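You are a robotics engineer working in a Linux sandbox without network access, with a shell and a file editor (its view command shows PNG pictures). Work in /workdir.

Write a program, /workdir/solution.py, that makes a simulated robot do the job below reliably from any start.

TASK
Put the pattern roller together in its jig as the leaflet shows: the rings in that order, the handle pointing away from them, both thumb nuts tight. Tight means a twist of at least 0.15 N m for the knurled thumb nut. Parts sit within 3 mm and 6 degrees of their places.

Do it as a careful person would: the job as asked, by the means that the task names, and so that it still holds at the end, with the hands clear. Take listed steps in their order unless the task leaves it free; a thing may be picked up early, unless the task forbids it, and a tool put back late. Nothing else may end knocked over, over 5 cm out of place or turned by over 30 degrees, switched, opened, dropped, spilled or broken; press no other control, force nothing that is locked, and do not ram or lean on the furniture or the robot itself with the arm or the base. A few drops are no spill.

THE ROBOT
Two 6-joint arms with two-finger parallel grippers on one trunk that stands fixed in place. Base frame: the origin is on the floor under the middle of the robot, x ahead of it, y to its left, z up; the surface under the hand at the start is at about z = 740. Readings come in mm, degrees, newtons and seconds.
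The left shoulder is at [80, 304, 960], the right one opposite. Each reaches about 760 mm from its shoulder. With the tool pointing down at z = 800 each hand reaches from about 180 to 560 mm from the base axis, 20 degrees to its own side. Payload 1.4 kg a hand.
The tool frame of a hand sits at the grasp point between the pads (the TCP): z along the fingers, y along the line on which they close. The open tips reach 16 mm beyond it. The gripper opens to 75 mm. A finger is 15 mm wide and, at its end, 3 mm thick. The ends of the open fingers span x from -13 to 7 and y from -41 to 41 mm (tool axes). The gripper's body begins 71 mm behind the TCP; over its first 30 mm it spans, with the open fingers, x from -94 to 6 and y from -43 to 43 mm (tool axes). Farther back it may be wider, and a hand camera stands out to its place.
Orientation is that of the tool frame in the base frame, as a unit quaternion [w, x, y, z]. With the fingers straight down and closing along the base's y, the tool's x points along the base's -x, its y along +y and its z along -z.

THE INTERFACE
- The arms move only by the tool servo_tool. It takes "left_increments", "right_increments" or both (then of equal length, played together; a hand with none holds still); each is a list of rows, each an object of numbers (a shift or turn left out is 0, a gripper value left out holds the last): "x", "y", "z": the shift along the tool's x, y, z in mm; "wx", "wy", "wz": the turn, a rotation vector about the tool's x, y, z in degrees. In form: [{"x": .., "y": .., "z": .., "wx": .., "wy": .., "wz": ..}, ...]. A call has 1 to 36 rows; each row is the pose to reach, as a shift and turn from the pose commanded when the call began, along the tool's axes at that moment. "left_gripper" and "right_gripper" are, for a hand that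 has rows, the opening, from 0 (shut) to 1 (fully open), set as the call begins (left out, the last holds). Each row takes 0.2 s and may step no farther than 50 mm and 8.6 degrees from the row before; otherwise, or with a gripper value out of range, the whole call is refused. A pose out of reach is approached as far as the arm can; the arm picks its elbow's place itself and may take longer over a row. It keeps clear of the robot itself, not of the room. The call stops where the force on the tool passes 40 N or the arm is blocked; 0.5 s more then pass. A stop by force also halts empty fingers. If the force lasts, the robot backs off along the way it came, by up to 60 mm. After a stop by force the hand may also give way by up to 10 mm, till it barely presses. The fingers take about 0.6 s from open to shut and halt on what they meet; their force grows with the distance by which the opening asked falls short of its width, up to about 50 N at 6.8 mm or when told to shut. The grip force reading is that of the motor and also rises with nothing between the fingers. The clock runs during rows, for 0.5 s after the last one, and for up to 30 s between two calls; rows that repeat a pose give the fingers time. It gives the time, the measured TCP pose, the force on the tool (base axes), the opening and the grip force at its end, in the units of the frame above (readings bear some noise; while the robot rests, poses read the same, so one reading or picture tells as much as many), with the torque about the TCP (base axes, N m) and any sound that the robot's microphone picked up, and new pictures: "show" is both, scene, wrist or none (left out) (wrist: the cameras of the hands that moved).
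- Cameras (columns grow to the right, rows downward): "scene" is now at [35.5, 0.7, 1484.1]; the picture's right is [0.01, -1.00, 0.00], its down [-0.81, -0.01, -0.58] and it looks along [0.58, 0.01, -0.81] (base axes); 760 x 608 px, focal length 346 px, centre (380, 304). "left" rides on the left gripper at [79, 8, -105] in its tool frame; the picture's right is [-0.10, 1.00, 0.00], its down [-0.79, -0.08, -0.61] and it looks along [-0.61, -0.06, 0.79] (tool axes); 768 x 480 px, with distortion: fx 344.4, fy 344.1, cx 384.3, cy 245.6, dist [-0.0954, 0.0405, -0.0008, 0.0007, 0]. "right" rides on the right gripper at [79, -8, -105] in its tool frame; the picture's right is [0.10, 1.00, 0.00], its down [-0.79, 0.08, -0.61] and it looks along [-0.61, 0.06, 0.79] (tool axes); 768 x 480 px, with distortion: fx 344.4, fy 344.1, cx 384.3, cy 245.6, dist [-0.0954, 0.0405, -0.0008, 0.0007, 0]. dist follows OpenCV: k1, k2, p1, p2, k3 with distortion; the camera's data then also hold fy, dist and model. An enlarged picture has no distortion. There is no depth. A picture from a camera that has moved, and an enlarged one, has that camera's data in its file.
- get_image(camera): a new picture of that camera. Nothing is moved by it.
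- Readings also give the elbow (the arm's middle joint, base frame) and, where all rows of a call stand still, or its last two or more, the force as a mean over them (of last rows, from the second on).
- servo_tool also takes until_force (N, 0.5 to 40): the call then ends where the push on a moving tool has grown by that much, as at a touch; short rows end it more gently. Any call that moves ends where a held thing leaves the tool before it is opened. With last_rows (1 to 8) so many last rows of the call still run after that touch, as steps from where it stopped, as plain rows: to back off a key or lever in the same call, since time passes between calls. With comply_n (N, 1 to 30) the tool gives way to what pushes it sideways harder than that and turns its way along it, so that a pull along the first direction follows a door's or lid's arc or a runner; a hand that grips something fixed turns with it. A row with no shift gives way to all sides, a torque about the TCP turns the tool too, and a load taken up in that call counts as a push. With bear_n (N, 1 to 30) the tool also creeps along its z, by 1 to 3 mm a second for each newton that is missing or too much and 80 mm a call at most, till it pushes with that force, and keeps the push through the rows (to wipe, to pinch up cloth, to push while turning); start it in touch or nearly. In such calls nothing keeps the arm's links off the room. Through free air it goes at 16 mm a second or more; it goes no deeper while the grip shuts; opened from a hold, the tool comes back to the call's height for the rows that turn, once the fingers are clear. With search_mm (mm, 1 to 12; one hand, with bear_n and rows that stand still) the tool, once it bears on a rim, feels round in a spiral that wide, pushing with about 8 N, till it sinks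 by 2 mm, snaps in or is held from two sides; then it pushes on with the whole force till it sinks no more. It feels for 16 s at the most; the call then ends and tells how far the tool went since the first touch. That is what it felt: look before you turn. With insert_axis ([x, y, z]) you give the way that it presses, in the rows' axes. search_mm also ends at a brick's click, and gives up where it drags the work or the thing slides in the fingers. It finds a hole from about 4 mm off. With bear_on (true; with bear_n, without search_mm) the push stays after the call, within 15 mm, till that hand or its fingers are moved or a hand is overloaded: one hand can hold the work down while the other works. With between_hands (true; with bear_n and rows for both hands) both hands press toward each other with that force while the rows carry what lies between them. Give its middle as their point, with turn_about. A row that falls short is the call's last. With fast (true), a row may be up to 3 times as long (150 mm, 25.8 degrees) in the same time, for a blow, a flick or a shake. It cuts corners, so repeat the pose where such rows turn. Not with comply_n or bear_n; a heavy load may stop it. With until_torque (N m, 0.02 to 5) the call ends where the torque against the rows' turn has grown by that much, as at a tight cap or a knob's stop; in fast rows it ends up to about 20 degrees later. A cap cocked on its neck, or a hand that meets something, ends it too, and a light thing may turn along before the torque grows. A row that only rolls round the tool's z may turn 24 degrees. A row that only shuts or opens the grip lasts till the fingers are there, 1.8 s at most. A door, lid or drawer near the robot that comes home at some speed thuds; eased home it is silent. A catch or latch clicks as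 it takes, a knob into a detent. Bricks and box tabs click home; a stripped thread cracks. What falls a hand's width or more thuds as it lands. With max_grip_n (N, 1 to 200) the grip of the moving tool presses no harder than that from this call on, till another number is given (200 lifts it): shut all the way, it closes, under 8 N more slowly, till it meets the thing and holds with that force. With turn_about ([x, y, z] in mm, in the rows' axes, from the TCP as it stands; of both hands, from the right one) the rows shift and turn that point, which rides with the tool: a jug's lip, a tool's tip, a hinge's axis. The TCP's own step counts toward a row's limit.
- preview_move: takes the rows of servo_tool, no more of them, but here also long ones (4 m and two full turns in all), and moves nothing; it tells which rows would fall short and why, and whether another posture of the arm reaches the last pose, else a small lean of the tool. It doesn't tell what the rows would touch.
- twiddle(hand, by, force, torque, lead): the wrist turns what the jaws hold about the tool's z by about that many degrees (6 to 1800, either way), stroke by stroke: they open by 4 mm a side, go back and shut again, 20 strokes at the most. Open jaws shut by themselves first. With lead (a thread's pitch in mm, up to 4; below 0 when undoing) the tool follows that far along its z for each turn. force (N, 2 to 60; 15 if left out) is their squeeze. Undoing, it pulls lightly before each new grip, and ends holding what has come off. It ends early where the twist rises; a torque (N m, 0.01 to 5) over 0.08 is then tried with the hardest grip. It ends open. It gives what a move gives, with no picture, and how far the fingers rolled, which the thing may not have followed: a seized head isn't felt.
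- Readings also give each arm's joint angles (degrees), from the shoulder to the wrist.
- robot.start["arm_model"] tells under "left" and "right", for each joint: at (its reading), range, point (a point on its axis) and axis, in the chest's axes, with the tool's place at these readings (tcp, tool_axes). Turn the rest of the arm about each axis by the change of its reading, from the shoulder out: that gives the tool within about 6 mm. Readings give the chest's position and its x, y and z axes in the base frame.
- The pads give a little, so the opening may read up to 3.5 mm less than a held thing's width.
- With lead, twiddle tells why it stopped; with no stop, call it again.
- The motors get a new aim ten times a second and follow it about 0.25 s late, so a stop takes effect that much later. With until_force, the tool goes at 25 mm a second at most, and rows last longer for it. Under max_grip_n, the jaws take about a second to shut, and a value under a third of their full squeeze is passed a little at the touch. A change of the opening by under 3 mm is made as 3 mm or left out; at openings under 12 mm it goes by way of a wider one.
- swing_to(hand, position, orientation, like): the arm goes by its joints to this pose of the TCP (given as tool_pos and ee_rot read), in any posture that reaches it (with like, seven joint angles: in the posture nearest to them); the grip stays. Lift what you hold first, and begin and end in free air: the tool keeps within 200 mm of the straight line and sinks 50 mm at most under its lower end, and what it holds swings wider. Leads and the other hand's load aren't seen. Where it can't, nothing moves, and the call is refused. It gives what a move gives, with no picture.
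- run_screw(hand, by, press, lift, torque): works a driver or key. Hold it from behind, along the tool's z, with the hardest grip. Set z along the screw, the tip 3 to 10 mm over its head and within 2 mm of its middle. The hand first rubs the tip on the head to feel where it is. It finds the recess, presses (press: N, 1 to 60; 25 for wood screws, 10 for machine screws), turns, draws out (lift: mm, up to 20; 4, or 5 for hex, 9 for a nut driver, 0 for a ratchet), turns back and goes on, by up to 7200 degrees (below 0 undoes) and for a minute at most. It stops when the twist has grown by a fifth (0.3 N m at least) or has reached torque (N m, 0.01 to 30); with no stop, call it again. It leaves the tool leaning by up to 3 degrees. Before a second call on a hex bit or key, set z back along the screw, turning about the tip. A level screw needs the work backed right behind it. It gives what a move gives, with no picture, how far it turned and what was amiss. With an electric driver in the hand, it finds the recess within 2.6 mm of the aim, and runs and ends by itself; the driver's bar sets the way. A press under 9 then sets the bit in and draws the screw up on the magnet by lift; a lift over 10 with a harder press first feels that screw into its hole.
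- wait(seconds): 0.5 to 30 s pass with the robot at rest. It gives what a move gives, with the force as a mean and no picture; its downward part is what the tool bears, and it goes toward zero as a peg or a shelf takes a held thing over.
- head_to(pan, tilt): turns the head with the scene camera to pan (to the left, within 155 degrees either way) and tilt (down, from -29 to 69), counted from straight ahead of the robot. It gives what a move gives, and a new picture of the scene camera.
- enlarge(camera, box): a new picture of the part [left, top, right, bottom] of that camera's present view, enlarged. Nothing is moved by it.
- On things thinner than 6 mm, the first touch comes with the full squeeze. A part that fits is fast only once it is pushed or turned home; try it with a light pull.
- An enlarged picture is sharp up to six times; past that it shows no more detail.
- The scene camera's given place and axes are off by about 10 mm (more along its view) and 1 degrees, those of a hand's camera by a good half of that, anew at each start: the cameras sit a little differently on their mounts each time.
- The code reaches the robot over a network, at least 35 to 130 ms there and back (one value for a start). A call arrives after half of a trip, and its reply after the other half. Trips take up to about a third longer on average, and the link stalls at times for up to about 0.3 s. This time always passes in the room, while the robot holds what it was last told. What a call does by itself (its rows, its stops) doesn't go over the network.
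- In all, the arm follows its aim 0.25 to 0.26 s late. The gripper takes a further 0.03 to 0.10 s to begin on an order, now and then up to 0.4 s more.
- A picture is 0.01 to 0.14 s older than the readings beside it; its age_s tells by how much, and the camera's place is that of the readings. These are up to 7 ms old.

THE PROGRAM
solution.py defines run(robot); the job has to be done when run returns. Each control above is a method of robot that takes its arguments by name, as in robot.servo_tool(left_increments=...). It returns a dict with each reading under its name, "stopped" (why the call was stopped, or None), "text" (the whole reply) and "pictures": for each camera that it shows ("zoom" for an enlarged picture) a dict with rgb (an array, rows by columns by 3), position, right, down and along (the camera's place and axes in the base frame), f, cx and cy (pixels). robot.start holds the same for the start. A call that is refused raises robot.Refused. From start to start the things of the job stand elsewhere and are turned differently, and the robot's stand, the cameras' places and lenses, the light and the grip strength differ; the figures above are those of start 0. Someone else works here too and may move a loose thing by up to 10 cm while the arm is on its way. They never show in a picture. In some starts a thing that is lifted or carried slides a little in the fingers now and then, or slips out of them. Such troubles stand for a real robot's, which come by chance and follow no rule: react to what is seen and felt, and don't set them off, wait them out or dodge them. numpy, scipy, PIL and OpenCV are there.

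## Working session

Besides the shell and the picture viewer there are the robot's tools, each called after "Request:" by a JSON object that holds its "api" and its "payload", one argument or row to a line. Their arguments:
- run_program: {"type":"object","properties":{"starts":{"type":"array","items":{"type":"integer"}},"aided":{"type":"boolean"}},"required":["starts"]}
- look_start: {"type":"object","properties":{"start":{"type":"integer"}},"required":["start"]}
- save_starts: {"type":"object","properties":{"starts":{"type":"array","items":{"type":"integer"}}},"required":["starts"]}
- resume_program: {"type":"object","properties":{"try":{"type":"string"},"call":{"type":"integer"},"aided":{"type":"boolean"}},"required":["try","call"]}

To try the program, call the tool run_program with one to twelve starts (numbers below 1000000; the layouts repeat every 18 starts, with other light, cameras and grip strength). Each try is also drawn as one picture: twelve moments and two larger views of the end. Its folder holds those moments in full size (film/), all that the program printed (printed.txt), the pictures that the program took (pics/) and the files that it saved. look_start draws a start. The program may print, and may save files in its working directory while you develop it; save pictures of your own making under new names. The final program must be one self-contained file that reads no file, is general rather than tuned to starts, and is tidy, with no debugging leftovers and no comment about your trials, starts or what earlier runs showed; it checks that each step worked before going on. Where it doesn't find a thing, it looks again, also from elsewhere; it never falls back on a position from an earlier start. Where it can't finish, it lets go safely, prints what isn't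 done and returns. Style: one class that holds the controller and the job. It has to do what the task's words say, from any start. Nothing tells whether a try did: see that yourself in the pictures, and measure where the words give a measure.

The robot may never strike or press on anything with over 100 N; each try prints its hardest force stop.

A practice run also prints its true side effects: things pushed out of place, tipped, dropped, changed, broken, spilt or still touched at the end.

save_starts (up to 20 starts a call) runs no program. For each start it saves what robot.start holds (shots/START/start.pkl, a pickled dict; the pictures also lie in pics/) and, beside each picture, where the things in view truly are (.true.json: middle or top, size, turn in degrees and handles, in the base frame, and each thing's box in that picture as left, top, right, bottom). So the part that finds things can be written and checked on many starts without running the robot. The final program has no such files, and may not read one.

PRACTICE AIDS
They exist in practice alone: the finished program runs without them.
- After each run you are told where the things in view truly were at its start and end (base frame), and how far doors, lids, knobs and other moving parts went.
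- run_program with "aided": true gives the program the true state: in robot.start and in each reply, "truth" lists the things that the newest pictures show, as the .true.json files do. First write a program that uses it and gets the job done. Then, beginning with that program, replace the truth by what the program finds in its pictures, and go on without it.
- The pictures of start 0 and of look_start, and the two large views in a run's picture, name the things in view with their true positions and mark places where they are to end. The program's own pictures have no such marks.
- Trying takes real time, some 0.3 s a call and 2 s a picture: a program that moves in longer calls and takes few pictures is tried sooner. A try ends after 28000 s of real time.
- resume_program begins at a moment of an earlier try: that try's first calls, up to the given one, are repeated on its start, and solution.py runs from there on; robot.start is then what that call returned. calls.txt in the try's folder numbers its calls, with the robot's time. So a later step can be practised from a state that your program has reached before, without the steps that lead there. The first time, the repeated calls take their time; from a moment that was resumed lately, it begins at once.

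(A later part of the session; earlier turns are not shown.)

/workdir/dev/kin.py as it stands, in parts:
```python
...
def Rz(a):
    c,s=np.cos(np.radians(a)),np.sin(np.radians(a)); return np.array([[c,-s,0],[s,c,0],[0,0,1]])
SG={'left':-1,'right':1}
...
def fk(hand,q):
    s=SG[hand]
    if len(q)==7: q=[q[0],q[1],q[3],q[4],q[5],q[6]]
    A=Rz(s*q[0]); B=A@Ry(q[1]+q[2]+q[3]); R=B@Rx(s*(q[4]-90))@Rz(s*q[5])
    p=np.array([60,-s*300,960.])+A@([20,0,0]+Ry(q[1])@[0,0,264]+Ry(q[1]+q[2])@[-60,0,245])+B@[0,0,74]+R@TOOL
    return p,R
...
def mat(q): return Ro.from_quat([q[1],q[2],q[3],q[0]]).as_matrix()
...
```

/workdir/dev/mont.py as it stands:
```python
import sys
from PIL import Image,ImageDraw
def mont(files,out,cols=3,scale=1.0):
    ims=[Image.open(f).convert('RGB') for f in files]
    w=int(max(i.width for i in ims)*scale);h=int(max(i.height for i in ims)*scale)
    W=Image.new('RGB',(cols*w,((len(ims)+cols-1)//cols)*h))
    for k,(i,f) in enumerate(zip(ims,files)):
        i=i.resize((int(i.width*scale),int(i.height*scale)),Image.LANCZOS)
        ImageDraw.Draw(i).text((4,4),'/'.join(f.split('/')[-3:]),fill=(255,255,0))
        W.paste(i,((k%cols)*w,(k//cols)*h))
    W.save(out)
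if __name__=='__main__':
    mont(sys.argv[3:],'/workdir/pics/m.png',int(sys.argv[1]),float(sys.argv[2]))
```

```bash
cd /workdir; ls runs; head -50 runs/005*/printed.txt
```

```text
002_start1
003_start1
004_start0
005_start0
005_start10
005_start8
==> runs/005_start0/printed.txt <==
left 1 None [-1.7 -1.3  0.6] [ 0.11 -0.04  0.07] [-2.9, -0.3, -1.5]
left 2 None [ 0.5 -0.2  1.8] [-0.46 -0.16 -0.39] [-2.4, 1.7, -0.8]
left 3 None [-0.5  0.7  0.9] [0.07 0.36 0.37] [1.2, -0.7, 0.5]
left 4 None [ 0.1  0.7 -1.7] [ 0.32 -0.15 -0.21] [2.8, 1.0, 1.4]
left 5 None [-1.6 -1.6  2.1] [-0.53  0.08  0.2 ] [-2.4, 2.7, -0.6]
left 6 None [1.8 0.3 1.3] [ 0.43 -0.42  0.18] [-4.2, 3.1, -1.8]
left 7 None [-0.3  0.6 -0.1] [-0.3   0.12 -0.49] [-0.9, 1.9, 0.1]
left 8 None [-0.4 -0.9 -2.1] [-0.04  0.15  0.62] [3.2, -1.6, 0.3]
left 9 None [0.9 0.7 0.9] [ 0.36 -0.19 -0.57] [2.4, -0.8, 0.7]
left 10 None [-0.4 -0.8  0.5] [-0.13 -0.1   0.35] [-3.1, 1.3, -1.2]
   rep [0, 0, 15] [0.1 0.2 0.7] [-0.04 -0.11 -0.13] [4.6, -2.7, 2.3]
   rep [15, 0, 0] [ 0.5  0.9 -0.2] [ 0.2   0.43 -0.15] [4.1, -1.5, 1.8]
   rep [0, 15, 0] [-0.1  1.7 -0. ] [-0.21  0.16 -0.  ] [-3.6, 2.7, -1.6]
   rep [0, -15, 0] [ 0.4 -1.6  0.2] [ 0.12 -0.04  0.45] [4.0, -2.2, 0.8]
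   rep [-15, 0, 0] [-0.5 -0.1  0.1] [ 0.1  -0.02 -0.13] [-6.0, 2.1, -2.6]
   rep [0, 0, -15] [-0.   0.2 -1.9] [ 0.12 -0.03  0.32] [-0.2, 0.0, -2.0]
left 11 None [-0.4  0.5  0.8] [-0.28  0.25  0.2 ] [-4.0, 2.4, -1.9]
left 12 None [ 0.6 -0.1 -0.3] [ 0.31  0.07 -0.  ] [2.4, -1.4, 0.5]
left 13 None [ 0.9  0.5 -0.3] [-0.31 -0.25  0.06] [-4.8, 1.4, -1.4]
left 14 None [ 0.1  1.2 -0.6] [ 0.12  0.28 -0.53] [2.1, -0.1, 0.6]
left 15 None [-0.5 -0.9  0.6] [-0.08 -0.28  0.2 ] [3.2, -0.3, 1.3]
left 16 None [-1.4 -1.  -0.1] [-0.21  0.03  0.15] [-3.1, 2.1, -1.3]
left 17 None [-0.8  0.6 -0.4] [ 0.19  0.29 -0.41] [2.5, -1.0, 0.8]
left 18 None [-0.2 -0.   0.1] [-0.13 -0.17  0.46] [4.5, 0.0, 1.1]
left 19 None [0.8 0.4 0.3] [ 0.15 -0.13 -0.32] [3.2, -0.3, 1.3]
left 20 None [-0.3  1.4  0.4] [ 0.21  0.18 -0.23] [2.3, -0.8, 1.4]
   rep [0, 0, 15] [-0.5 -0.3  0.3] [-0.1  -0.32  0.25] [5.3, -0.6, 1.0]
   rep [15, 0, 0] [ 0.5 -0.4 -1.3] [-0.12  0.29 -0.02] [5.3, 0.5, 1.7]
   rep [0, 15, 0] [-0.1 -0.   0. ] [-0.08  0.04 -0.01] [2.7, -0.4, 0.5]
   rep [0, -15, 0] [ 0.1  0.7 -0.1] [-0.09  0.04  0.13] [0.3, -1.0, -1.1]
   rep [-15, 0, 0] [-0.7 -1.1 -0.6] [ 0.27 -0.33 -0.  ] [-4.4, 0.4, -0.7]
   rep [0, 0, -15] [ 1.1 -0.5 -1.7] [ 0.1  -0.15 -0.26] [-3.1, 0.6, -1.5]
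left 21 None [-0.8 -0.3 -0.2] [ 0.16 -0.   -0.09] [2.9, -0.6, 1.4]
left 22 None [ 1.3 -0.9  0.9] [-0.3  -0.27  0.17] [2.1, 0.0, 0.7]
left 23 None [-0.8  1.8 -1. ] [ 0.39  0.41 -0.18] [2.3, -2.3, -0.4]
left 24 None [-0.2 -0.2 -0.6] [ 0.02 -0.44  0.41] [-1.9, 0.2, -0.8]
left 25 None [-0.8 -0.4  0.7] [-0.28  0.38 -0.11] [1.5, -0.3, 0.5]
left 26 None [-0.   1.4 -0.7] [ 0.14 -0.13 -0.35] [-0.1, 1.0, 0.8]
left 27 None [-0.8 -1.  -0.5] [0.06 0.17 0.23] [2.5, -0.6, 0.2]
left 28 None [0.4 0.5 1.8] [0.06 0.03 0.09] [-4.7, 1.1, -0.4]
left 29 None [ 0.2 -0.3 -1.8] [-0.22 -0.32 -0.09] [4.7, -1.5, 1.1]
left 30 None [-0.4  1.7 -0.1] [ 0.11 -0.17  0.09] [-4.1, 0.2, -1.0]
   rep [0, 0, 15] [-0.9 -0.3  0.3] [-0.06  0.2  -0.08] [8.4, 0.8, 1.8]
   rep [15, 0, 0] [-0.1 -1.  -1.6] [ 0.07 -0.01  0.09] [-3.7, -0.2, -1.1]
   rep [0, 15, 0] [ 0.   0.  -1.4] [-0.37  0.12 -0.34] [5.9, 1.2, 2.3]
   rep [0, -15, 0] [0.6 0.6 0.8] [ 0.14 -0.32  0.1 ] [3.8, 0.5, 1.1]
   rep [-15, 0, 0] [-0.3  0.   0.1] [ 0.2  -0.22  0.2 ] [-6.8, -0.7, -2.3]
   rep [0, 0, -15] [ 0.1 -0.2 -1.4] [-0.22  0.17  0.07] [-4.0, -1.4, -1.4]
right 1 None [-0.5  2.2  0.6] [0.35 0.08 0.23] [-2.9, -2.1, -0.9]
right 2 None [ 2.4 -1.5  0.7] [ 0.02 -0.62  0.14] [-2.2, -2.8, -0.4]

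==> runs/005_start10/printed.txt <==
left 1 None [0.9 1.6 1.3] [-0.19 -0.23  0.18] [-1.2, -0.2, -0.3]
left 2 None [ 0.2 -0.7  0.3] [-0.06 -0.06 -0.38] [-1.2, 0.5, -1.6]
left 3 None [-0.8  0.   1.8] [-0.29  0.15  0.27] [2.5, 0.8, 0.7]
left 4 None [-0.7  0.4 -3.5] [ 0.14  0.25 -0.52] [3.3, -0.2, 0.8]
left 5 None [ 1.6 -1.   0.6] [-0.3   0.    0.47] [-2.6, 3.0, -1.8]
left 6 None [ 1.9 -0.6 -0.1] [ 0.67 -0.64  0.06] [2.2, -1.4, 1.3]
left 7 None [-1.2 -0.3 -0.9] [-0.09  0.25 -0.42] [-4.2, 2.5, -1.0]
left 8 None [-0.7 -0.2  0.3] [-0.3   0.33  0.61] [3.1, -0.9, 1.0]
left 9 None [-0.2  0.2  0.7] [ 0.15 -0.27 -0.3 ] [1.4, -1.2, 0.7]
left 10 None [ 0.1 -1.  -0.2] [-0.09  0.13  0.1 ] [-5.9, 2.2, -2.1]
   rep [0, 0, 15] [-1.2  1.6 -0.8] [ 0.13 -0.38 -0.39] [5.2, -1.5, 0.6]
   rep [15, 0, 0] [0.3 0.4 0.5] [ 0.14  0.21 -0.27] [5.0, -2.6, 2.3]
   rep [0, 15, 0] [ 0.8  0.7 -0.2] [-0.13  0.03 -0.26] [-4.9, 2.3, -1.8]
   rep [0, -15, 0] [-0.9 -1.2  1.2] [-0.02 -0.12  0.34] [3.3, -1.5, 0.6]
   rep [-15, 0, 0] [-0.6 -0.4 -0.1] [-0.12  0.03 -0.12] [-2.0, -0.2, -0.2]
   rep [0, 0, -15] [ 0.5 -0.1 -1. ] [-0.02 -0.11  0.21] [-1.5, 0.6, -2.7]
left 11 None [-0.7  0.7  0.7] [0.07 0.14 0.19] [1.0, -0.5, -0.7]
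left 12 None [ 1.5 -0.3  0.9] [ 0.33 -0.09 -0.  ] [0.9, -0.8, 0.8]
left 13 None [-0.8  0.2 -1.8] [-0.17 -0.15 -0.26] [0.2, 0.2, 1.8]
left 14 None [-1.   0.1  0.6] [ 0.01  0.34 -0.02] [0.9, -0.3, 0.4]
left 15 None [ 1.4  0.6 -0.5] [ 0.2  -0.11 -0.07] [-0.6, -0.3, -1.6]
left 16 None [-1.  -0.6 -0.2] [-0.24  0.19  0.17] [1.6, -0.4, 0.2]
left 17 None [ 0.3  0.4 -0.5] [ 0.01 -0.01 -0.08] [3.0, -2.2, 1.1]
left 18 None [ 0.  -0.8  1.4] [-0.11  0.02  0.14] [1.6, -1.1, 0.0]
left 19 None [0.6 1.3 0.4] [ 0.17 -0.39 -0.32] [-3.6, 0.4, -1.8]
left 20 None [-1.5 -0.2 -0.2] [ 0.21  0.18 -0.01] [-3.7, -0.7, -2.3]
   rep [0, 0, 15] [-1.2 -0.1 -1. ] [-0.09  0.04  0.13] [4.9, -0.1, 1.3]
   rep [15, 0, 0] [ 0.4  0.3 -1. ] [-0.08  0.04 -0.01] [6.1, -0.3, 1.6]
   rep [0, 15, 0] [0.5 0.7 0.2] [-0.08  0.04 -0.12] [0.4, -0.3, -1.0]
   rep [0, -15, 0] [-0.7  0.1 -1. ] [-0.16  0.19  0.09] [1.6, -0.4, 0.3]
   rep [-15, 0, 0] [ 0.4 -0.3  0.3] [ 0.27 -0.33 -0.  ] [-4.8, 1.1, -1.0]
   rep [0, 0, -15] [-0.6  0.4 -3. ] [-0.08  0.04 -0.12] [-1.4, -0.7, -3.2]
left 21 None [-0.9 -0.1  1.1] [0.2  0.12 0.05] [-0.3, 1.0, -2.6]
left 22 None [ 1.8 -0.3  0.6] [-0.22 -0.34  0.  ] [1.6, -0.9, 0.7]
left 23 None [-1.4  1.6  0.1] [ 0.21  0.23 -0.18] [-1.6, 2.5, -1.3]
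left 24 None [-1.3  0.  -1.3] [ 0.07 -0.19  0.4 ] [-2.0, -0.9, -1.1]
left 25 None [ 0.3 -0.2  0.8] [ 0.02  0.23 -0.13] [3.1, -1.4, 0.6]
left 26 None [-0.   0.7  0. ] [-0.08 -0.26 -0.22] [-2.2, 2.1, -0.7]
left 27 None [ 0.3 -1.8 -0.9] [0.15 0.24 0.23] [-0.9, 0.5, 0.1]
left 28 None [-0.6  0.7  1.8] [ 0.11 -0.37 -0.42] [-4.7, 1.2, -1.6]
left 29 None [ 0.1  0.  -1.5] [-0.38  0.34  0.14] [-0.5, 1.9, -3.3]
left 30 None [-0.6  3.1  1.4] [ 0.26 -0.12  0.25] [-5.1, -0.8, -2.2]
   rep [0, 0, 15] [-0.2 -1.   0.2] [ 0.11 -0.18 -0.16] [8.4, 2.0, 2.8]
   rep [15, 0, 0] [ 0.9 -1.  -1.9] [-0.32  0.23 -0.09] [7.4, 0.0, 2.4]
   rep [0, 15, 0] [-0.3  1.  -1.1] [ 0.    0.3  -0.03] [5.8, 1.5, 0.9]
   rep [0, -15, 0] [1.3 0.  0.8] [ 0.05 -0.26  0.1 ] [-2.1, 0.2, -1.6]
   rep [-15, 0, 0] [0.6 0.  0.2] [ 0.12 -0.18 -0.32] [-6.9, -0.1, -2.7]
   rep [0, 0, -15] [-0.2  0.8 -1.6] [ 0.11 -0.16  0.25] [-2.2, -0.6, -1.9]
right 1 None [-2.  -1.4  1.6] [0.18 0.27 0.12] [-1.6, -1.7, -1.1]
right 2 None [ 2.6  1.8 -1.3] [-0.01 -0.27  0.28] [-1.4, -3.2, -1.5]

==> runs/005_start8/printed.txt <==
left 1 None [-2.2 -1.   2.3] [ 0.05 -0.13  0.08] [-2.9, -0.2, -1.7]
left 2 None [-0.6 -0.9 -1.6] [-0.6  -0.23 -0.4 ] [-1.6, 1.2, -0.8]
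left 3 None [-0.2 -0.6  1.2] [0.11 0.22 0.24] [2.5, -0.5, 0.5]
left 4 None [1.4 1.3 0.9] [ 0.44  0.07 -0.25] [2.6, 0.5, -0.6]
left 5 None [-0.4 -0.7  1.6] [-0.71 -0.32  0.52] [-2.7, 3.2, -2.1]
left 6 None [2.5 1.4 0.5] [ 0.63 -0.07 -0.05] [3.5, -2.3, 0.0]
left 7 None [-2.1 -0.4 -0. ] [-0.06  0.02 -0.24] [-3.8, 3.2, -1.6]
left 8 None [ 0.9 -2.3 -0.3] [-0.09  0.61  0.3 ] [2.3, -2.3, 1.6]
left 9 None [ 0.1  1.4 -0.9] [-0.07 -0.61 -0.17] [1.3, -0.3, 0.3]
left 10 None [ 1.5 -0.1  1.1] [-0.26 -0.06 -0.  ] [-2.5, 1.3, -1.9]
   rep [0, 0, 15] [-0.3 -0.5  1.4] [ 0.12  0.09 -0.13] [3.3, -0.8, 2.0]
   rep [15, 0, 0] [-0.8 -0.3 -0.6] [ 0.27  0.17 -0.02] [4.3, -1.6, 1.1]
   rep [0, 15, 0] [ 0.9  2.3 -0.7] [-0.2  -0.3  -0.26] [-1.7, 1.0, -0.4]
   rep [0, -15, 0] [ 0.2 -0.9 -0.5] [0.02 0.11 0.1 ] [3.3, -2.5, 1.6]
   rep [-15, 0, 0] [-0.5 -1.5  0.8] [-0.14 -0.09  0.1 ] [-5.0, 1.8, -2.6]
   rep [0, 0, -15] [ 0.1 -0.3  0.4] [ 0.23  0.07 -0.27] [-2.9, 1.8, -2.1]
left 11 None [-1.3  0.2 -1.6] [-0.18  0.18  0.35] [0.5, 0.3, 0.2]
left 12 None [ 1.5  1.6 -0. ] [ 0.72  0.04 -0.16] [2.2, -1.6, 0.7]
left 13 None [-1.  -2.1  0.7] [-0.53 -0.35 -0.1 ] [-1.0, 0.1, -0.9]
left 14 None [ 0.7  1.3 -0.4] [ 0.22  0.23 -0.27] [3.2, -0.5, 0.8]
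left 15 None [ 1.  -0.8 -0.9] [-0.09  0.13  0.08] [3.1, 0.2, 0.2]
left 16 None [-1.4  0.   0.1] [-0.04  0.02  0.46] [3.3, -1.1, 0.4]
left 17 None [-1.4 -0.3  1.2] [-0.09 -0.04 -0.31] [6.0, -2.9, 1.3]
left 18 None [-0.7  0.9 -0.8] [ 0.05  0.01 -0.02] [3.1, -0.8, -0.1]
left 19 None [1.4 0.5 0.8] [ 0.15 -0.13 -0.32] [-2.8, -0.3, -0.8]
left 20 None [ 1.2  0.5 -1. ] [-0.02 -0.11 -0.01] [3.4, -0.8, 0.4]
   rep [0, 0, 15] [-0.3 -0.   2.4] [ 0.02  0.   -0.01] [1.2, -0.3, 0.5]
   rep [15, 0, 0] [ 0.2 -0.1 -0.8] [-0.05  0.15 -0.01] [5.1, -0.2, 1.8]
   rep [0, 15, 0] [0.  2.1 1. ] [-0.2  -0.29 -0.23] [0.6, 0.9, 0.1]
   rep [0, -15, 0] [ 1.  -0.4  0. ] [0.24 0.29 0.24] [-4.2, -0.7, -0.3]
   rep [-15, 0, 0] [-0.5 -0.6  1.7] [-0.17 -0.54 -0.01] [-1.8, -1.2, -1.5]
   rep [0, 0, -15] [ 0.3  0.1 -2.5] [ 0.35 -0.12 -0.22] [1.0, -0.9, -1.1]
left 21 None [0.3 0.2 1.7] [-0.04  0.44 -0.14] [2.3, -0.7, 1.6]
left 22 None [ 0.9 -0.8 -0.8] [-0.37 -0.19  0.18] [1.8, -1.6, 0.6]
left 23 None [ 0.2  1.  -0.9] [ 0.36  0.16 -0.4 ] [2.7, -1.9, 0.9]
left 24 None [-0.6  0.4  0.2] [-0.04 -0.22  0.41] [-2.9, 0.2, -0.6]
left 25 None [-3.  -1.1 -1. ] [-0.28  0.12  0.03] [2.9, -1.3, 1.9]
left 26 None [ 1.4  0.6 -0.1] [ 0.27 -0.12 -0.13] [1.7, 0.5, -0.4]
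left 27 None [-1.1  0.1 -0.5] [0.24 0.31 0.14] [2.6, -1.2, 0.0]
left 28 None [ 0.2 -0.1  1.5] [-0.24 -0.38 -0.25] [0.2, -1.0, 0.5]
left 29 None [ 1.1 -1.1 -2.5] [-0.37  0.33 -0.22] [2.0, -1.1, 0.7]
left 30 None [-0.7  2.2  4.5] [ 0.67 -0.09  0.67] [-3.1, -0.5, -1.8]
   rep [0, 0, 15] [-1.2 -0.4 -0.7] [-0.35  0.37 -0.35] [4.3, 0.5, 0.0]
   rep [15, 0, 0] [-0.3 -0.8 -0.7] [ 0.01 -0.1   0.25] [7.4, 0.3, 1.9]
   rep [0, 15, 0] [ 0.6  0.2 -1.6] [-0.1   0.36 -0.09] [-3.8, -1.7, -1.8]
   rep [0, -15, 0] [-0.3  0.5  1.5] [ 0.2  -0.22  0.26] [-8.8, -1.4, -2.8]
   rep [-15, 0, 0] [-0.4  0.3  0.6] [ 0.22 -0.24 -0.25] [-6.3, -0.2, -3.0]
   rep [0, 0, -15] [-0.7  0.  -2.6] [-0.05 -0.2   0.09] [8.7, 0.7, 2.5]
right 1 None [-2.8  0.5  1.3] [0.31 0.19 0.34] [-3.5, -2.2, -1.5]
right 2 None [ 0.3  1.3 -0.2] [ 0.29 -0.44  0.12] [-3.4, -2.7, -1.0]
```

```bash
cd /workdir; ls runs/005_start10 | head; ls runs/005_start10/pics | wc -l; python3 dev/mont.py 2 1.0 $(ls runs/005_start10/pics/*left.png | sed -n '3p;7p') $(ls runs/005_start8/pics/*right.png | sed -n '4p;9p')
```

```text
calls.txt
film
film.png
log.pkl
pics
printed.txt
solution.py
200
```

View /workdir/pics/m.png

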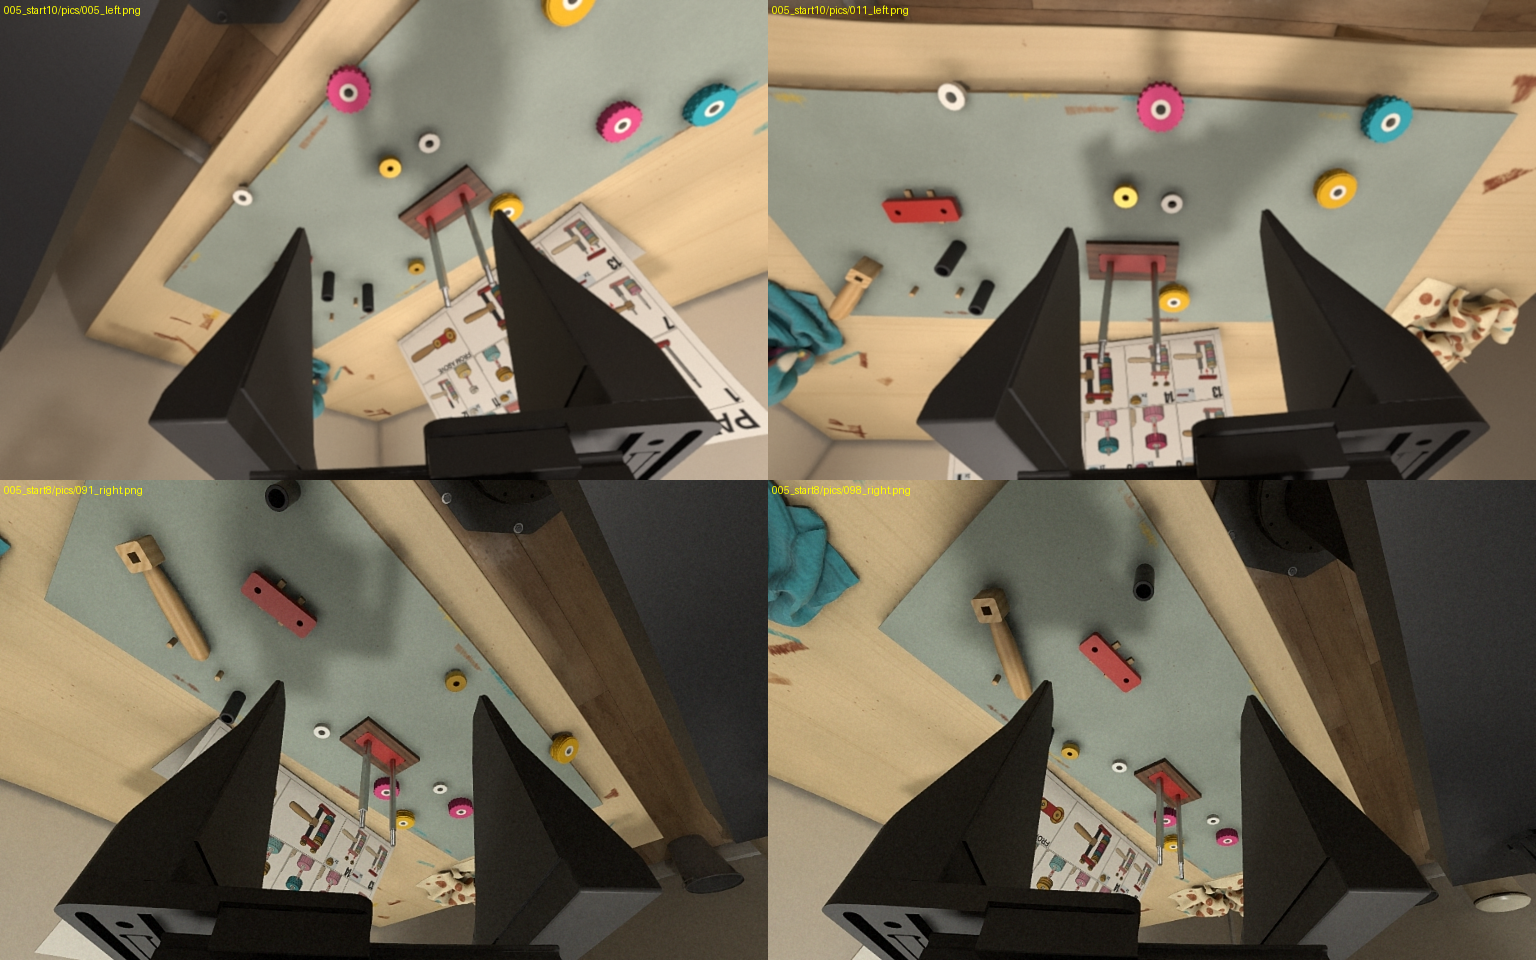

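```bash
cd /workdir; cat > dev/an.py <<'E'
import pickle,json,sys,numpy as np,cv2
sys.path.insert(0,'/workdir/dev')
from kin import *
from scipy.optimize import least_squares
np.set_printoptions(precision=2,suppress=True,linewidth=200)
def proj(P,pos,R,c):
    q=(np.asarray(P,float)-pos)@R
    x=q[...,:2]/np.maximum(q[...,2:],1)
    if c.get('dist') is not None:
        k=c['dist'];r2=np.minimum((x**2).sum(-1,keepdims=True),4); a,b=x[...,:1],x[...,1:]
        x=x*(1+k[0]*r2+k[1]*r2**2)+np.concatenate([2*k[2]*a*b+k[3]*(r2+2*a*a),k[2]*(r2+2*b*b)+2*k[3]*a*b],-1)
    return x*[c['f'],c.get('fy',c['f'])]+[c['cx'],c['cy']]
def camR(c):
    U,_,V=np.linalg.svd(np.array([c['right'],c['down'],c['along']]).T); return U@V
def truth(s):
    seen={}
    for c in ('scene','left','right'):
        for t in json.load(open(f'/workdir/shots/{s%18}/pics/000_{c}.true.json'))['things']:
            if 'size' in t: seen[(t['name'],tuple(t['centre']))]=t
    return list(seen.values())
def samp(im,uv):
    s=uv.shape[:-1]; u=uv.reshape(-1,uv.shape[-2],2).astype(np.float32)
    return cv2.remap(im,u[...,0],u[...,1],cv2.INTER_LINEAR,borderMode=cv2.BORDER_CONSTANT).reshape(s+im.shape[2:])
def rot(w): return Ro.from_rotvec(w,degrees=True).as_matrix()
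def marks(T):
    M=[]
    for t in T:
        c=np.array(t['centre']);n=t['name']
        if t['tilt']: continue
        top=np.array([c[0],c[1],t['foot_top_z'][1]])
        if 'ring' in n: M.append((n.split()[0],top,8.,'w',1))
        if 'bush' in n: M.append(('white',top,4.5,'l',-1))
        if 'nut' in n: M.append(('nut',top,3.1,'l',-1))
        if 'plate' in n:
            for s in(-1,1): M.append(('red',top+Rz(t['yaw'])@[25*s,0,0],3.4,'r',-1))
    return M
def circle(ch,c,pos,R,P,rad,pol,reach):
    g=np.arange(-reach-rad-3,reach+rad+3.01,0.4); X,Y=np.meshgrid(g,g)
    uv=proj(P+np.stack([X,Y,0*X],-1),pos,R,c)
    if uv[...,0].min()<0 or uv[...,1].min()<0 or uv[...,0].max()>767 or uv[...,1].max()>479: return None
    p=samp(ch,uv)
    k=np.arange(-rad-2.4,rad+2.41,0.4);r=np.hypot(*np.meshgrid(k,k))
    t=(np.tanh((rad-r)/0.6)*pol).astype(np.float32); m=(abs(r-rad)<2.4).astype(np.float32)
    s=cv2.matchTemplate(p,t,cv2.TM_CCOEFF_NORMED,mask=m); s[~np.isfinite(s)]=0
    s2=cv2.matchTemplate(p,(t-(t*m).sum()/m.sum())*m,cv2.TM_CCORR)/m.sum()
    j,i=np.unravel_index((s2*s.clip(0)).argmax(),s.shape)
    if s[j,i]<0.7 or s2[j,i]<10: return None
    Q=P+[g[i]-k[0],g[j]-k[0],0]
    a=np.linspace(0,2*np.pi,48,endpoint=False);n=np.stack([np.cos(a),np.sin(a),0*a],-1);o=np.arange(-2.4,2.41,.1)
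    for it in range(3):
        pr=samp(ch,proj(Q+n[:,None]*(rad+o)[None,:,None],pos,R,c))
        d=(-pol*np.gradient(cv2.GaussianBlur(pr,(0,0),sigmaX=3,sigmaY=.5),axis=1)).clip(0)**3
        e=(d*o).sum(1)/(d.sum(1)+1e-9)
        x=np.linalg.lstsq(np.c_[n[:,:2],np.ones(48)],e,rcond=None)[0]
        Q=Q+[x[0],x[1],0]
    rms=np.std(e-np.c_[n[:,:2],np.ones(48)]@x)
    if rms>0.35: return None
    return proj(Q,pos,R,c),rad+x[2],rms
def measure(c,M):
    im=c['rgb'].astype(np.float32); pos=np.array(c['position']);R=camR(c)
    hsv=cv2.cvtColor(c['rgb'],cv2.COLOR_RGB2HSV_FULL).astype(np.float32);H=hsv[...,0]*360/256;S=hsv[...,1]/255;V=hsv[...,2]
    def cl(h,w,s): return cv2.GaussianBlur(((abs((H-h+180)%360-180)<w)&(S>s)&(V>50)).astype(np.float32),(0,0),6)
    maps={'pink':cl(335,12,.5),'teal':cl(185,15,.5),'yellow':cl(42,8,.68),'red':cl(2,8,.5)};maps['nut']=maps['yellow']
    maps['white']=cv2.GaussianBlur(((S<.25)&(V>1.2*cv2.medianBlur(V.astype(np.uint8),41))).astype(np.float32),(0,0),5)
    g=np.arange(-7,7.1,.7);W=np.stack(np.meshgrid(g,g,np.arange(-8,8.1,1.3)),-1).reshape(-1,3)
    Rs=Ro.from_rotvec(W,degrees=True).as_matrix()
    sc=-0.002*(W**2).sum(1)
    for n,P,*_ in M:
        q=np.einsum('nij,i->nj',Rs,(P-[0,0,3]-pos)@R)
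        sc+=np.sqrt(samp(maps[n],proj(q,np.zeros(3),np.eye(3),c)[None])[0])
    R=R@Rs[sc.argmax()]
    ch={'w':im.min(2),'l':im.mean(2),'r':im[...,0].copy()}
    for reach in(9,5,3):
        obs=[(k,)+o for k,(n,P,rad,cn,pol) in enumerate(M) for o in [circle(ch[cn],c,pos,R,P,rad,pol,reach)] if o]
        if len(obs)<3: return obs,None
        P=np.array([M[o[0]][1] for o in obs]);uv=np.array([o[1] for o in obs])
        r=least_squares(lambda x:np.r_[(proj(P,pos+x[:3],rot(x[3:])@R,c)-uv).ravel(),(pos+x[:3]-c['position'])/30],np.zeros(6),loss='soft_l1')
        pos=pos+r.x[:3];R=rot(r.x[3:])@R
    e=np.linalg.norm(r.fun[:-3].reshape(-1,2),axis=1)
    return [o for o,d in zip(obs,e) if d<2.5],(pos,R,e)
if __name__=='__main__':
    for s in(0,8,10):
        L=pickle.load(open(f'runs/005_start{s}/log.pkl','rb'));M=marks(truth(s));D=[]
        for i,(tag,r,k) in enumerate(L):
            if tag in('view','rep'):
                h='left' if 'left_increments' in k else 'right';c=r['pictures'][h]
                obs,p=measure(c,M)
                D.append(dict(tag=tag,h=h,obs=obs,pnp=p,cam={a:b for a,b in c.items() if a!='rgb'},r={a:b for a,b in r.items() if a!='pictures'},prev={a:b for a,b in L[i-1][1].items() if a!='pictures'}))
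        print(s,[len(d['obs']) for d in D]); print(np.median(np.concatenate([d['pnp'][2] for d in D if d['pnp']])))
        for n in('pink','teal','yellow','white','nut','red'): print(n,np.median([o[2] for d in D for o in d['obs'] if M[o[0]][0]==n]),end='; ')
        pickle.dump((M,D),open(f'dev/cal{s}.pkl','wb'))
E
time python3 dev/an.py
```

```text
0 [5, 7, 9, 7, 11, 10, 4, 10, 9, 11, 10, 10, 10, 11, 10, 10, 8, 8, 8, 5, 8, 9, 10, 9, 12, 12, 12, 12, 12, 12, 12, 12, 8, 9, 5, 10, 8, 10, 6, 2, 10, 9, 9, 8, 8, 8, 9, 8, 5, 10, 5, 3, 6, 1, 1, 5, 8, 2, 2, 2, 2, 2, 2, 2, 2, 9, 10, 6, 7, 9, 10, 5, 9, 8, 8, 8, 8, 8, 8, 8, 5, 3, 5, 4, 2, 5, 2, 2, 3, 4, 4, 4, 2, 4, 3, 2]
0.04979369999438468
pink 8.246490644227016; teal 8.316114132792883; yellow 8.159437134245719; white 4.311974371742064; nut 3.271276875752593; red 2.796967147253058; 8 [5, 7, 1, 5, 8, 7, 6, 8, 8, 6, 6, 6, 5, 6, 7, 6, 7, 6, 2, 2, 2, 3, 5, 1, 6, 6, 6, 6, 6, 6, 6, 6, 6, 2, 8, 7, 0, 7, 5, 6, 6, 6, 6, 6, 6, 2, 6, 6, 4, 6, 7, 9, 8, 5, 6, 6, 4, 4, 4, 4, 4, 4, 2, 4, 8, 4, 9, 8, 7, 6, 7, 5, 6, 9, 9, 9, 9, 9, 9, 9, 5, 6, 6, 4, 5, 5, 5, 5, 5, 6, 5, 4, 6, 5, 7, 5]
0.05323832554569302
pink 8.276309113051688; teal 8.207655430026872; yellow 8.262043273130379; white 4.326449911453324; nut 3.344680901085682; red 3.0368128180667573; 10 [6, 7, 6, 6, 9, 9, 6, 8, 8, 11, 11, 11, 11, 11, 11, 11, 7, 8, 5, 8, 2, 7, 8, 8, 10, 10, 10, 10, 10, 10, 10, 10, 9, 10, 8, 8, 7, 9, 8, 6, 11, 9, 9, 9, 9, 9, 9, 9, 6, 9, 9, 7, 7, 6, 6, 8, 6, 5, 5, 5, 5, 4, 5, 5, 9, 9, 10, 7, 7, 7, 9, 8, 8, 9, 8, 9, 9, 9, 9, 9, 7, 6, 9, 8, 5, 7, 5, 6, 7, 4, 6, 7, 6, 5, 7, 7]
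0.05858453568773768
pink 8.357912697731487; teal 8.363307385104024; yellow 8.281672201607456; white 4.200507184897637; nut 3.01644531820461; red 2.776788287426111; 
real	0m59.907s
user	0m56.343s
sys	0m1.682s
```

```bash
cd /workdir; cat > dev/an2.py <<'E'
from an import *
import kin
for s in(0,8,10):
    M,D=pickle.load(open(f'dev/cal{s}.pkl','rb'))
    for h in SG:
        d=[x for x in D if x['h']==h]
        t=[];Rm=[];e=[]
        for x in d:
            p=np.array(x['r'][h+'_tool_pos']);R=mat(x['r'][h+'_ee_rot'])
            t.append(R.T@(x['cam']['position']-p));Rm.append(R.T@camR(x['cam']))
            pf,Rf=fk(h,x['r'][h+'_joint angles']);e.append(Rf.T@(p-pf))
        Rm=Ro.from_matrix(Rm)
        print(s,h,np.mean(t,0),np.std(t,0),Rm.mean().as_rotvec(degrees=True).round(3).tolist(),np.std((Rm*Rm.mean().inv()).as_rotvec(degrees=True),0),np.mean(e,0),np.std(e,0))
        if s==10:
          for x in d[:22]:
            if x['pnp'] and len(x['obs'])>=5:
                pos,R,_=x['pnp'];Rc=camR(x['cam'])
                print('   ',x['tag'],pos-x['cam']['position'],Ro.from_matrix(R@Rc.T).as_rotvec(degrees=True),x['r'][h+'_joint angles'])
E
python3 dev/an2.py
```

```text
0 left [  78.67    7.95 -104.91] [0.16 0.17 0.17] [-28.466, -31.355, 91.719] [0.04 0.04 0.04] [-0.32  0.01 -0.01] [0.25 0.19 0.2 ]
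0 right [  80.49   -7.79 -104.52] [0.18 0.17 0.17] [-30.577, -27.71, 81.053] [0.05 0.04 0.04] [-0.3   0.03 -0.01] [0.22 0.21 0.21]
8 left [  78.62    7.96 -104.9 ] [0.18 0.16 0.13] [-28.352, -31.369, 91.79] [0.09 0.05 0.04] [-0.3   0.01 -0.02] [0.25 0.18 0.22]
8 right [  80.54   -7.82 -104.49] [0.14 0.2  0.18] [-30.569, -27.659, 81.171] [0.08 0.06 0.05] [-0.36 -0.02 -0.  ] [0.19 0.22 0.23]
10 left [  78.63    7.94 -104.98] [0.21 0.18 0.13] [-28.421, -31.454, 91.762] [0.05 0.08 0.05] [-0.26  0.03  0.04] [0.21 0.18 0.22]
    view [-12.72  -2.6   -4.29] [ 1.37 -1.84  1.78] [-7.1, 17.0, 0.0, 84.9, 72.3, 66.6, -76.3]
    view [-12.25 -10.25  -9.79] [ 0.44 -3.03  1.61] [32.6, 3.7, 0.0, 96.8, 73.2, 89.2, -7.4]
    view [-14.11  -6.02  -8.65] [ 1.22 -3.63  1.11] [11.8, 2.2, 0.0, 112.2, 76.0, 97.3, -36.1]
    view [ 3.39 -7.67 -9.78] [ 1.95 -1.31  1.16] [5.3, 12.5, 0.0, 102.9, 69.9, 72.9, 73.4]
    view [ -0.88 -14.22 -10.36] [-0.  -2.5  1.6] [50.3, 31.0, 0.0, 69.2, 76.1, 103.2, 75.3]
    view [ -5.66 -13.38 -11.96] [ 1.09 -2.86  1.46] [33.7, 14.1, 0.0, 92.6, 75.6, 88.9, 40.0]
    view [  1.28 -10.17  -8.83] [ 1.07 -1.83  1.41] [36.2, 42.0, 0.0, 53.8, 81.6, 75.0, 100.7]
    view [ -0.72 -13.65 -10.8 ] [ 0.49 -2.58  1.79] [38.8, 16.2, 0.0, 92.6, 66.0, 98.6, 59.9]
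    view [  1.05 -11.27 -10.35] [ 1.3  -2.22  1.4 ] [27.9, 7.1, 0.0, 102.4, 71.9, 84.8, 73.6]
    view [-11.98 -11.48 -11.25] [ 0.83 -3.54  1.46] [23.6, 18.2, 0.0, 86.1, 81.0, 90.0, -1.5]
    rep [-10.51 -10.98 -10.72] [ 0.9  -2.87  1.17] [23.5, 17.4, 0.0, 87.2, 80.5, 90.4, -1.9]
    rep [-10.27 -10.46 -10.86] [ 1.24 -3.22  1.37] [23.5, 18.3, 0.0, 85.9, 81.3, 90.3, -1.9]
    rep [-11.23 -10.23 -10.01] [ 1.18 -3.3   1.3 ] [23.4, 18.2, 0.0, 86.1, 81.0, 90.1, -2.0]
    rep [-11.11 -11.83 -11.37] [ 1.18 -3.2   1.17] [23.7, 17.9, 0.0, 86.1, 81.2, 90.1, -1.1]
    rep [-11.4  -11.59 -10.6 ] [ 1.08 -3.34  1.15] [23.6, 17.9, 0.0, 86.4, 80.9, 90.1, -1.8]
    rep [-10.9  -11.43 -11.46] [ 1.13 -3.28  1.13] [23.5, 18.1, 0.0, 86.4, 80.7, 90.1, -1.5]
    view [-15.27  -3.88  -7.31] [ 0.34 -3.49  1.3 ] [28.4, 20.1, 0.0, 82.9, 82.2, 94.8, -43.7]
    view [-14.74  -3.99  -6.39] [ 0.46 -3.25  1.37] [26.4, 2.5, 0.0, 108.4, 69.4, 90.6, -47.4]
    view [-14.87  -2.37  -6.  ] [ 0.93 -3.68  0.8 ] [9.1, 14.2, 0.0, 98.4, 81.4, 108.0, -51.3]
    view [-13.12  -6.29  -7.01] [ 1.31 -3.09  1.59] [15.5, 11.4, 0.0, 97.8, 68.7, 88.0, -37.3]
    view [-14.46  -3.17  -5.91] [ 0.92 -3.6   1.03] [14.6, 11.8, 0.0, 98.4, 79.1, 101.6, -52.5]
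10 right [  80.51   -7.85 -104.5 ] [0.16 0.17 0.16] [-30.499, -27.695, 81.107] [0.07 0.07 0.04] [-0.28  0.02  0.04] [0.22 0.21 0.19]
    view [ 0.58 -7.69 -1.66] [-0.74 -0.45  1.42] [35.5, 1.2, 0.0, 109.7, 60.4, 90.1, 2.1]
    view [-6.88 -4.61 -2.59] [ 0.14 -0.82  1.42] [44.0, 29.4, 0.0, 73.8, 83.0, 76.5, 65.0]
    view [ 1.6  -6.84 -0.82] [-0.73 -0.44  1.54] [35.2, 4.8, 0.0, 94.4, 75.7, 89.1, -7.5]
    view [ 4.81 -4.8   0.09] [-0.72 -0.36  1.42] [16.0, 17.3, 0.0, 91.0, 72.3, 90.2, -49.8]
    view [ 3.43 -6.49  0.13] [-0.92 -0.49  1.48] [26.5, 1.3, 0.0, 100.4, 71.5, 86.6, -27.9]
    view [-9.35  0.24 -1.98] [-0.07 -0.79  1.34] [34.9, 22.8, 0.0, 91.2, 64.1, 71.6, 96.5]
    view [ 5.62 -5.05 -0.27] [-0.96 -0.24  1.36] [-3.4, 34.1, 0.0, 60.3, 81.6, 77.4, -72.8]
    view [ 2.85 -6.63 -0.06] [-0.84 -0.46  1.42] [16.5, -3.5, 0.0, 105.2, 73.6, 86.7, -34.5]
    view [ 0.73 -7.05 -1.19] [-0.85 -0.48  1.37] [36.7, 41.0, 0.0, 52.3, 76.0, 89.7, -2.8]
    view [7.19 2.82 1.77] [-0.71 -0.4   1.52] [30.7, 27.4, 0.0, 74.8, 81.9, 107.9, -77.6]
    rep [6.64 2.64 1.37] [-0.71 -0.33  1.57] [30.4, 26.4, 0.0, 75.8, 81.2, 108.1, -78.5]
    rep [7.96 1.06 1.14] [-0.8  -0.29  1.37] [30.6, 27.0, 0.0, 75.3, 81.7, 108.2, -78.2]
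    rep [7.39 3.18 2.16] [-0.87 -0.27  1.5 ] [30.7, 26.6, 0.0, 75.5, 81.7, 108.0, -78.2]
    rep [6.86 2.66 1.82] [-0.66 -0.45  1.56] [30.7, 26.5, 0.0, 75.9, 81.3, 108.2, -77.6]
    rep [7.36 3.14 1.31] [-0.7  -0.43  1.6 ] [30.5, 26.9, 0.0, 75.4, 81.3, 108.1, -78.2]
    view [ 6.41 -4.13  0.64] [-0.82 -0.66  1.43] [31.3, 1.0, 0.0, 102.8, 74.4, 87.6, -48.1]
    view [ 5.56 -4.67 -0.26] [-1.12 -0.98  1.38] [41.9, 0.5, 0.0, 107.6, 58.0, 81.9, -29.3]
    view [-5.06 -6.63 -2.38] [-0.67 -0.28  1.6 ] [41.3, 13.0, 0.0, 90.6, 67.7, 96.5, 36.6]
    view [ 4.36 -5.65 -1.03] [-1.18 -0.79  1.26] [27.1, -7.0, 0.0, 120.8, 44.1, 76.4, -30.2]
    view [ 2.88 -6.53 -1.59] [-0.78 -0.61  1.48] [52.5, 28.4, 0.0, 76.6, 65.9, 90.3, 1.0]
    view [ 0.99 -7.44 -1.9 ] [-1.04 -0.49  1.17] [39.5, 16.9, 0.0, 84.5, 60.4, 90.9, 2.5]
```

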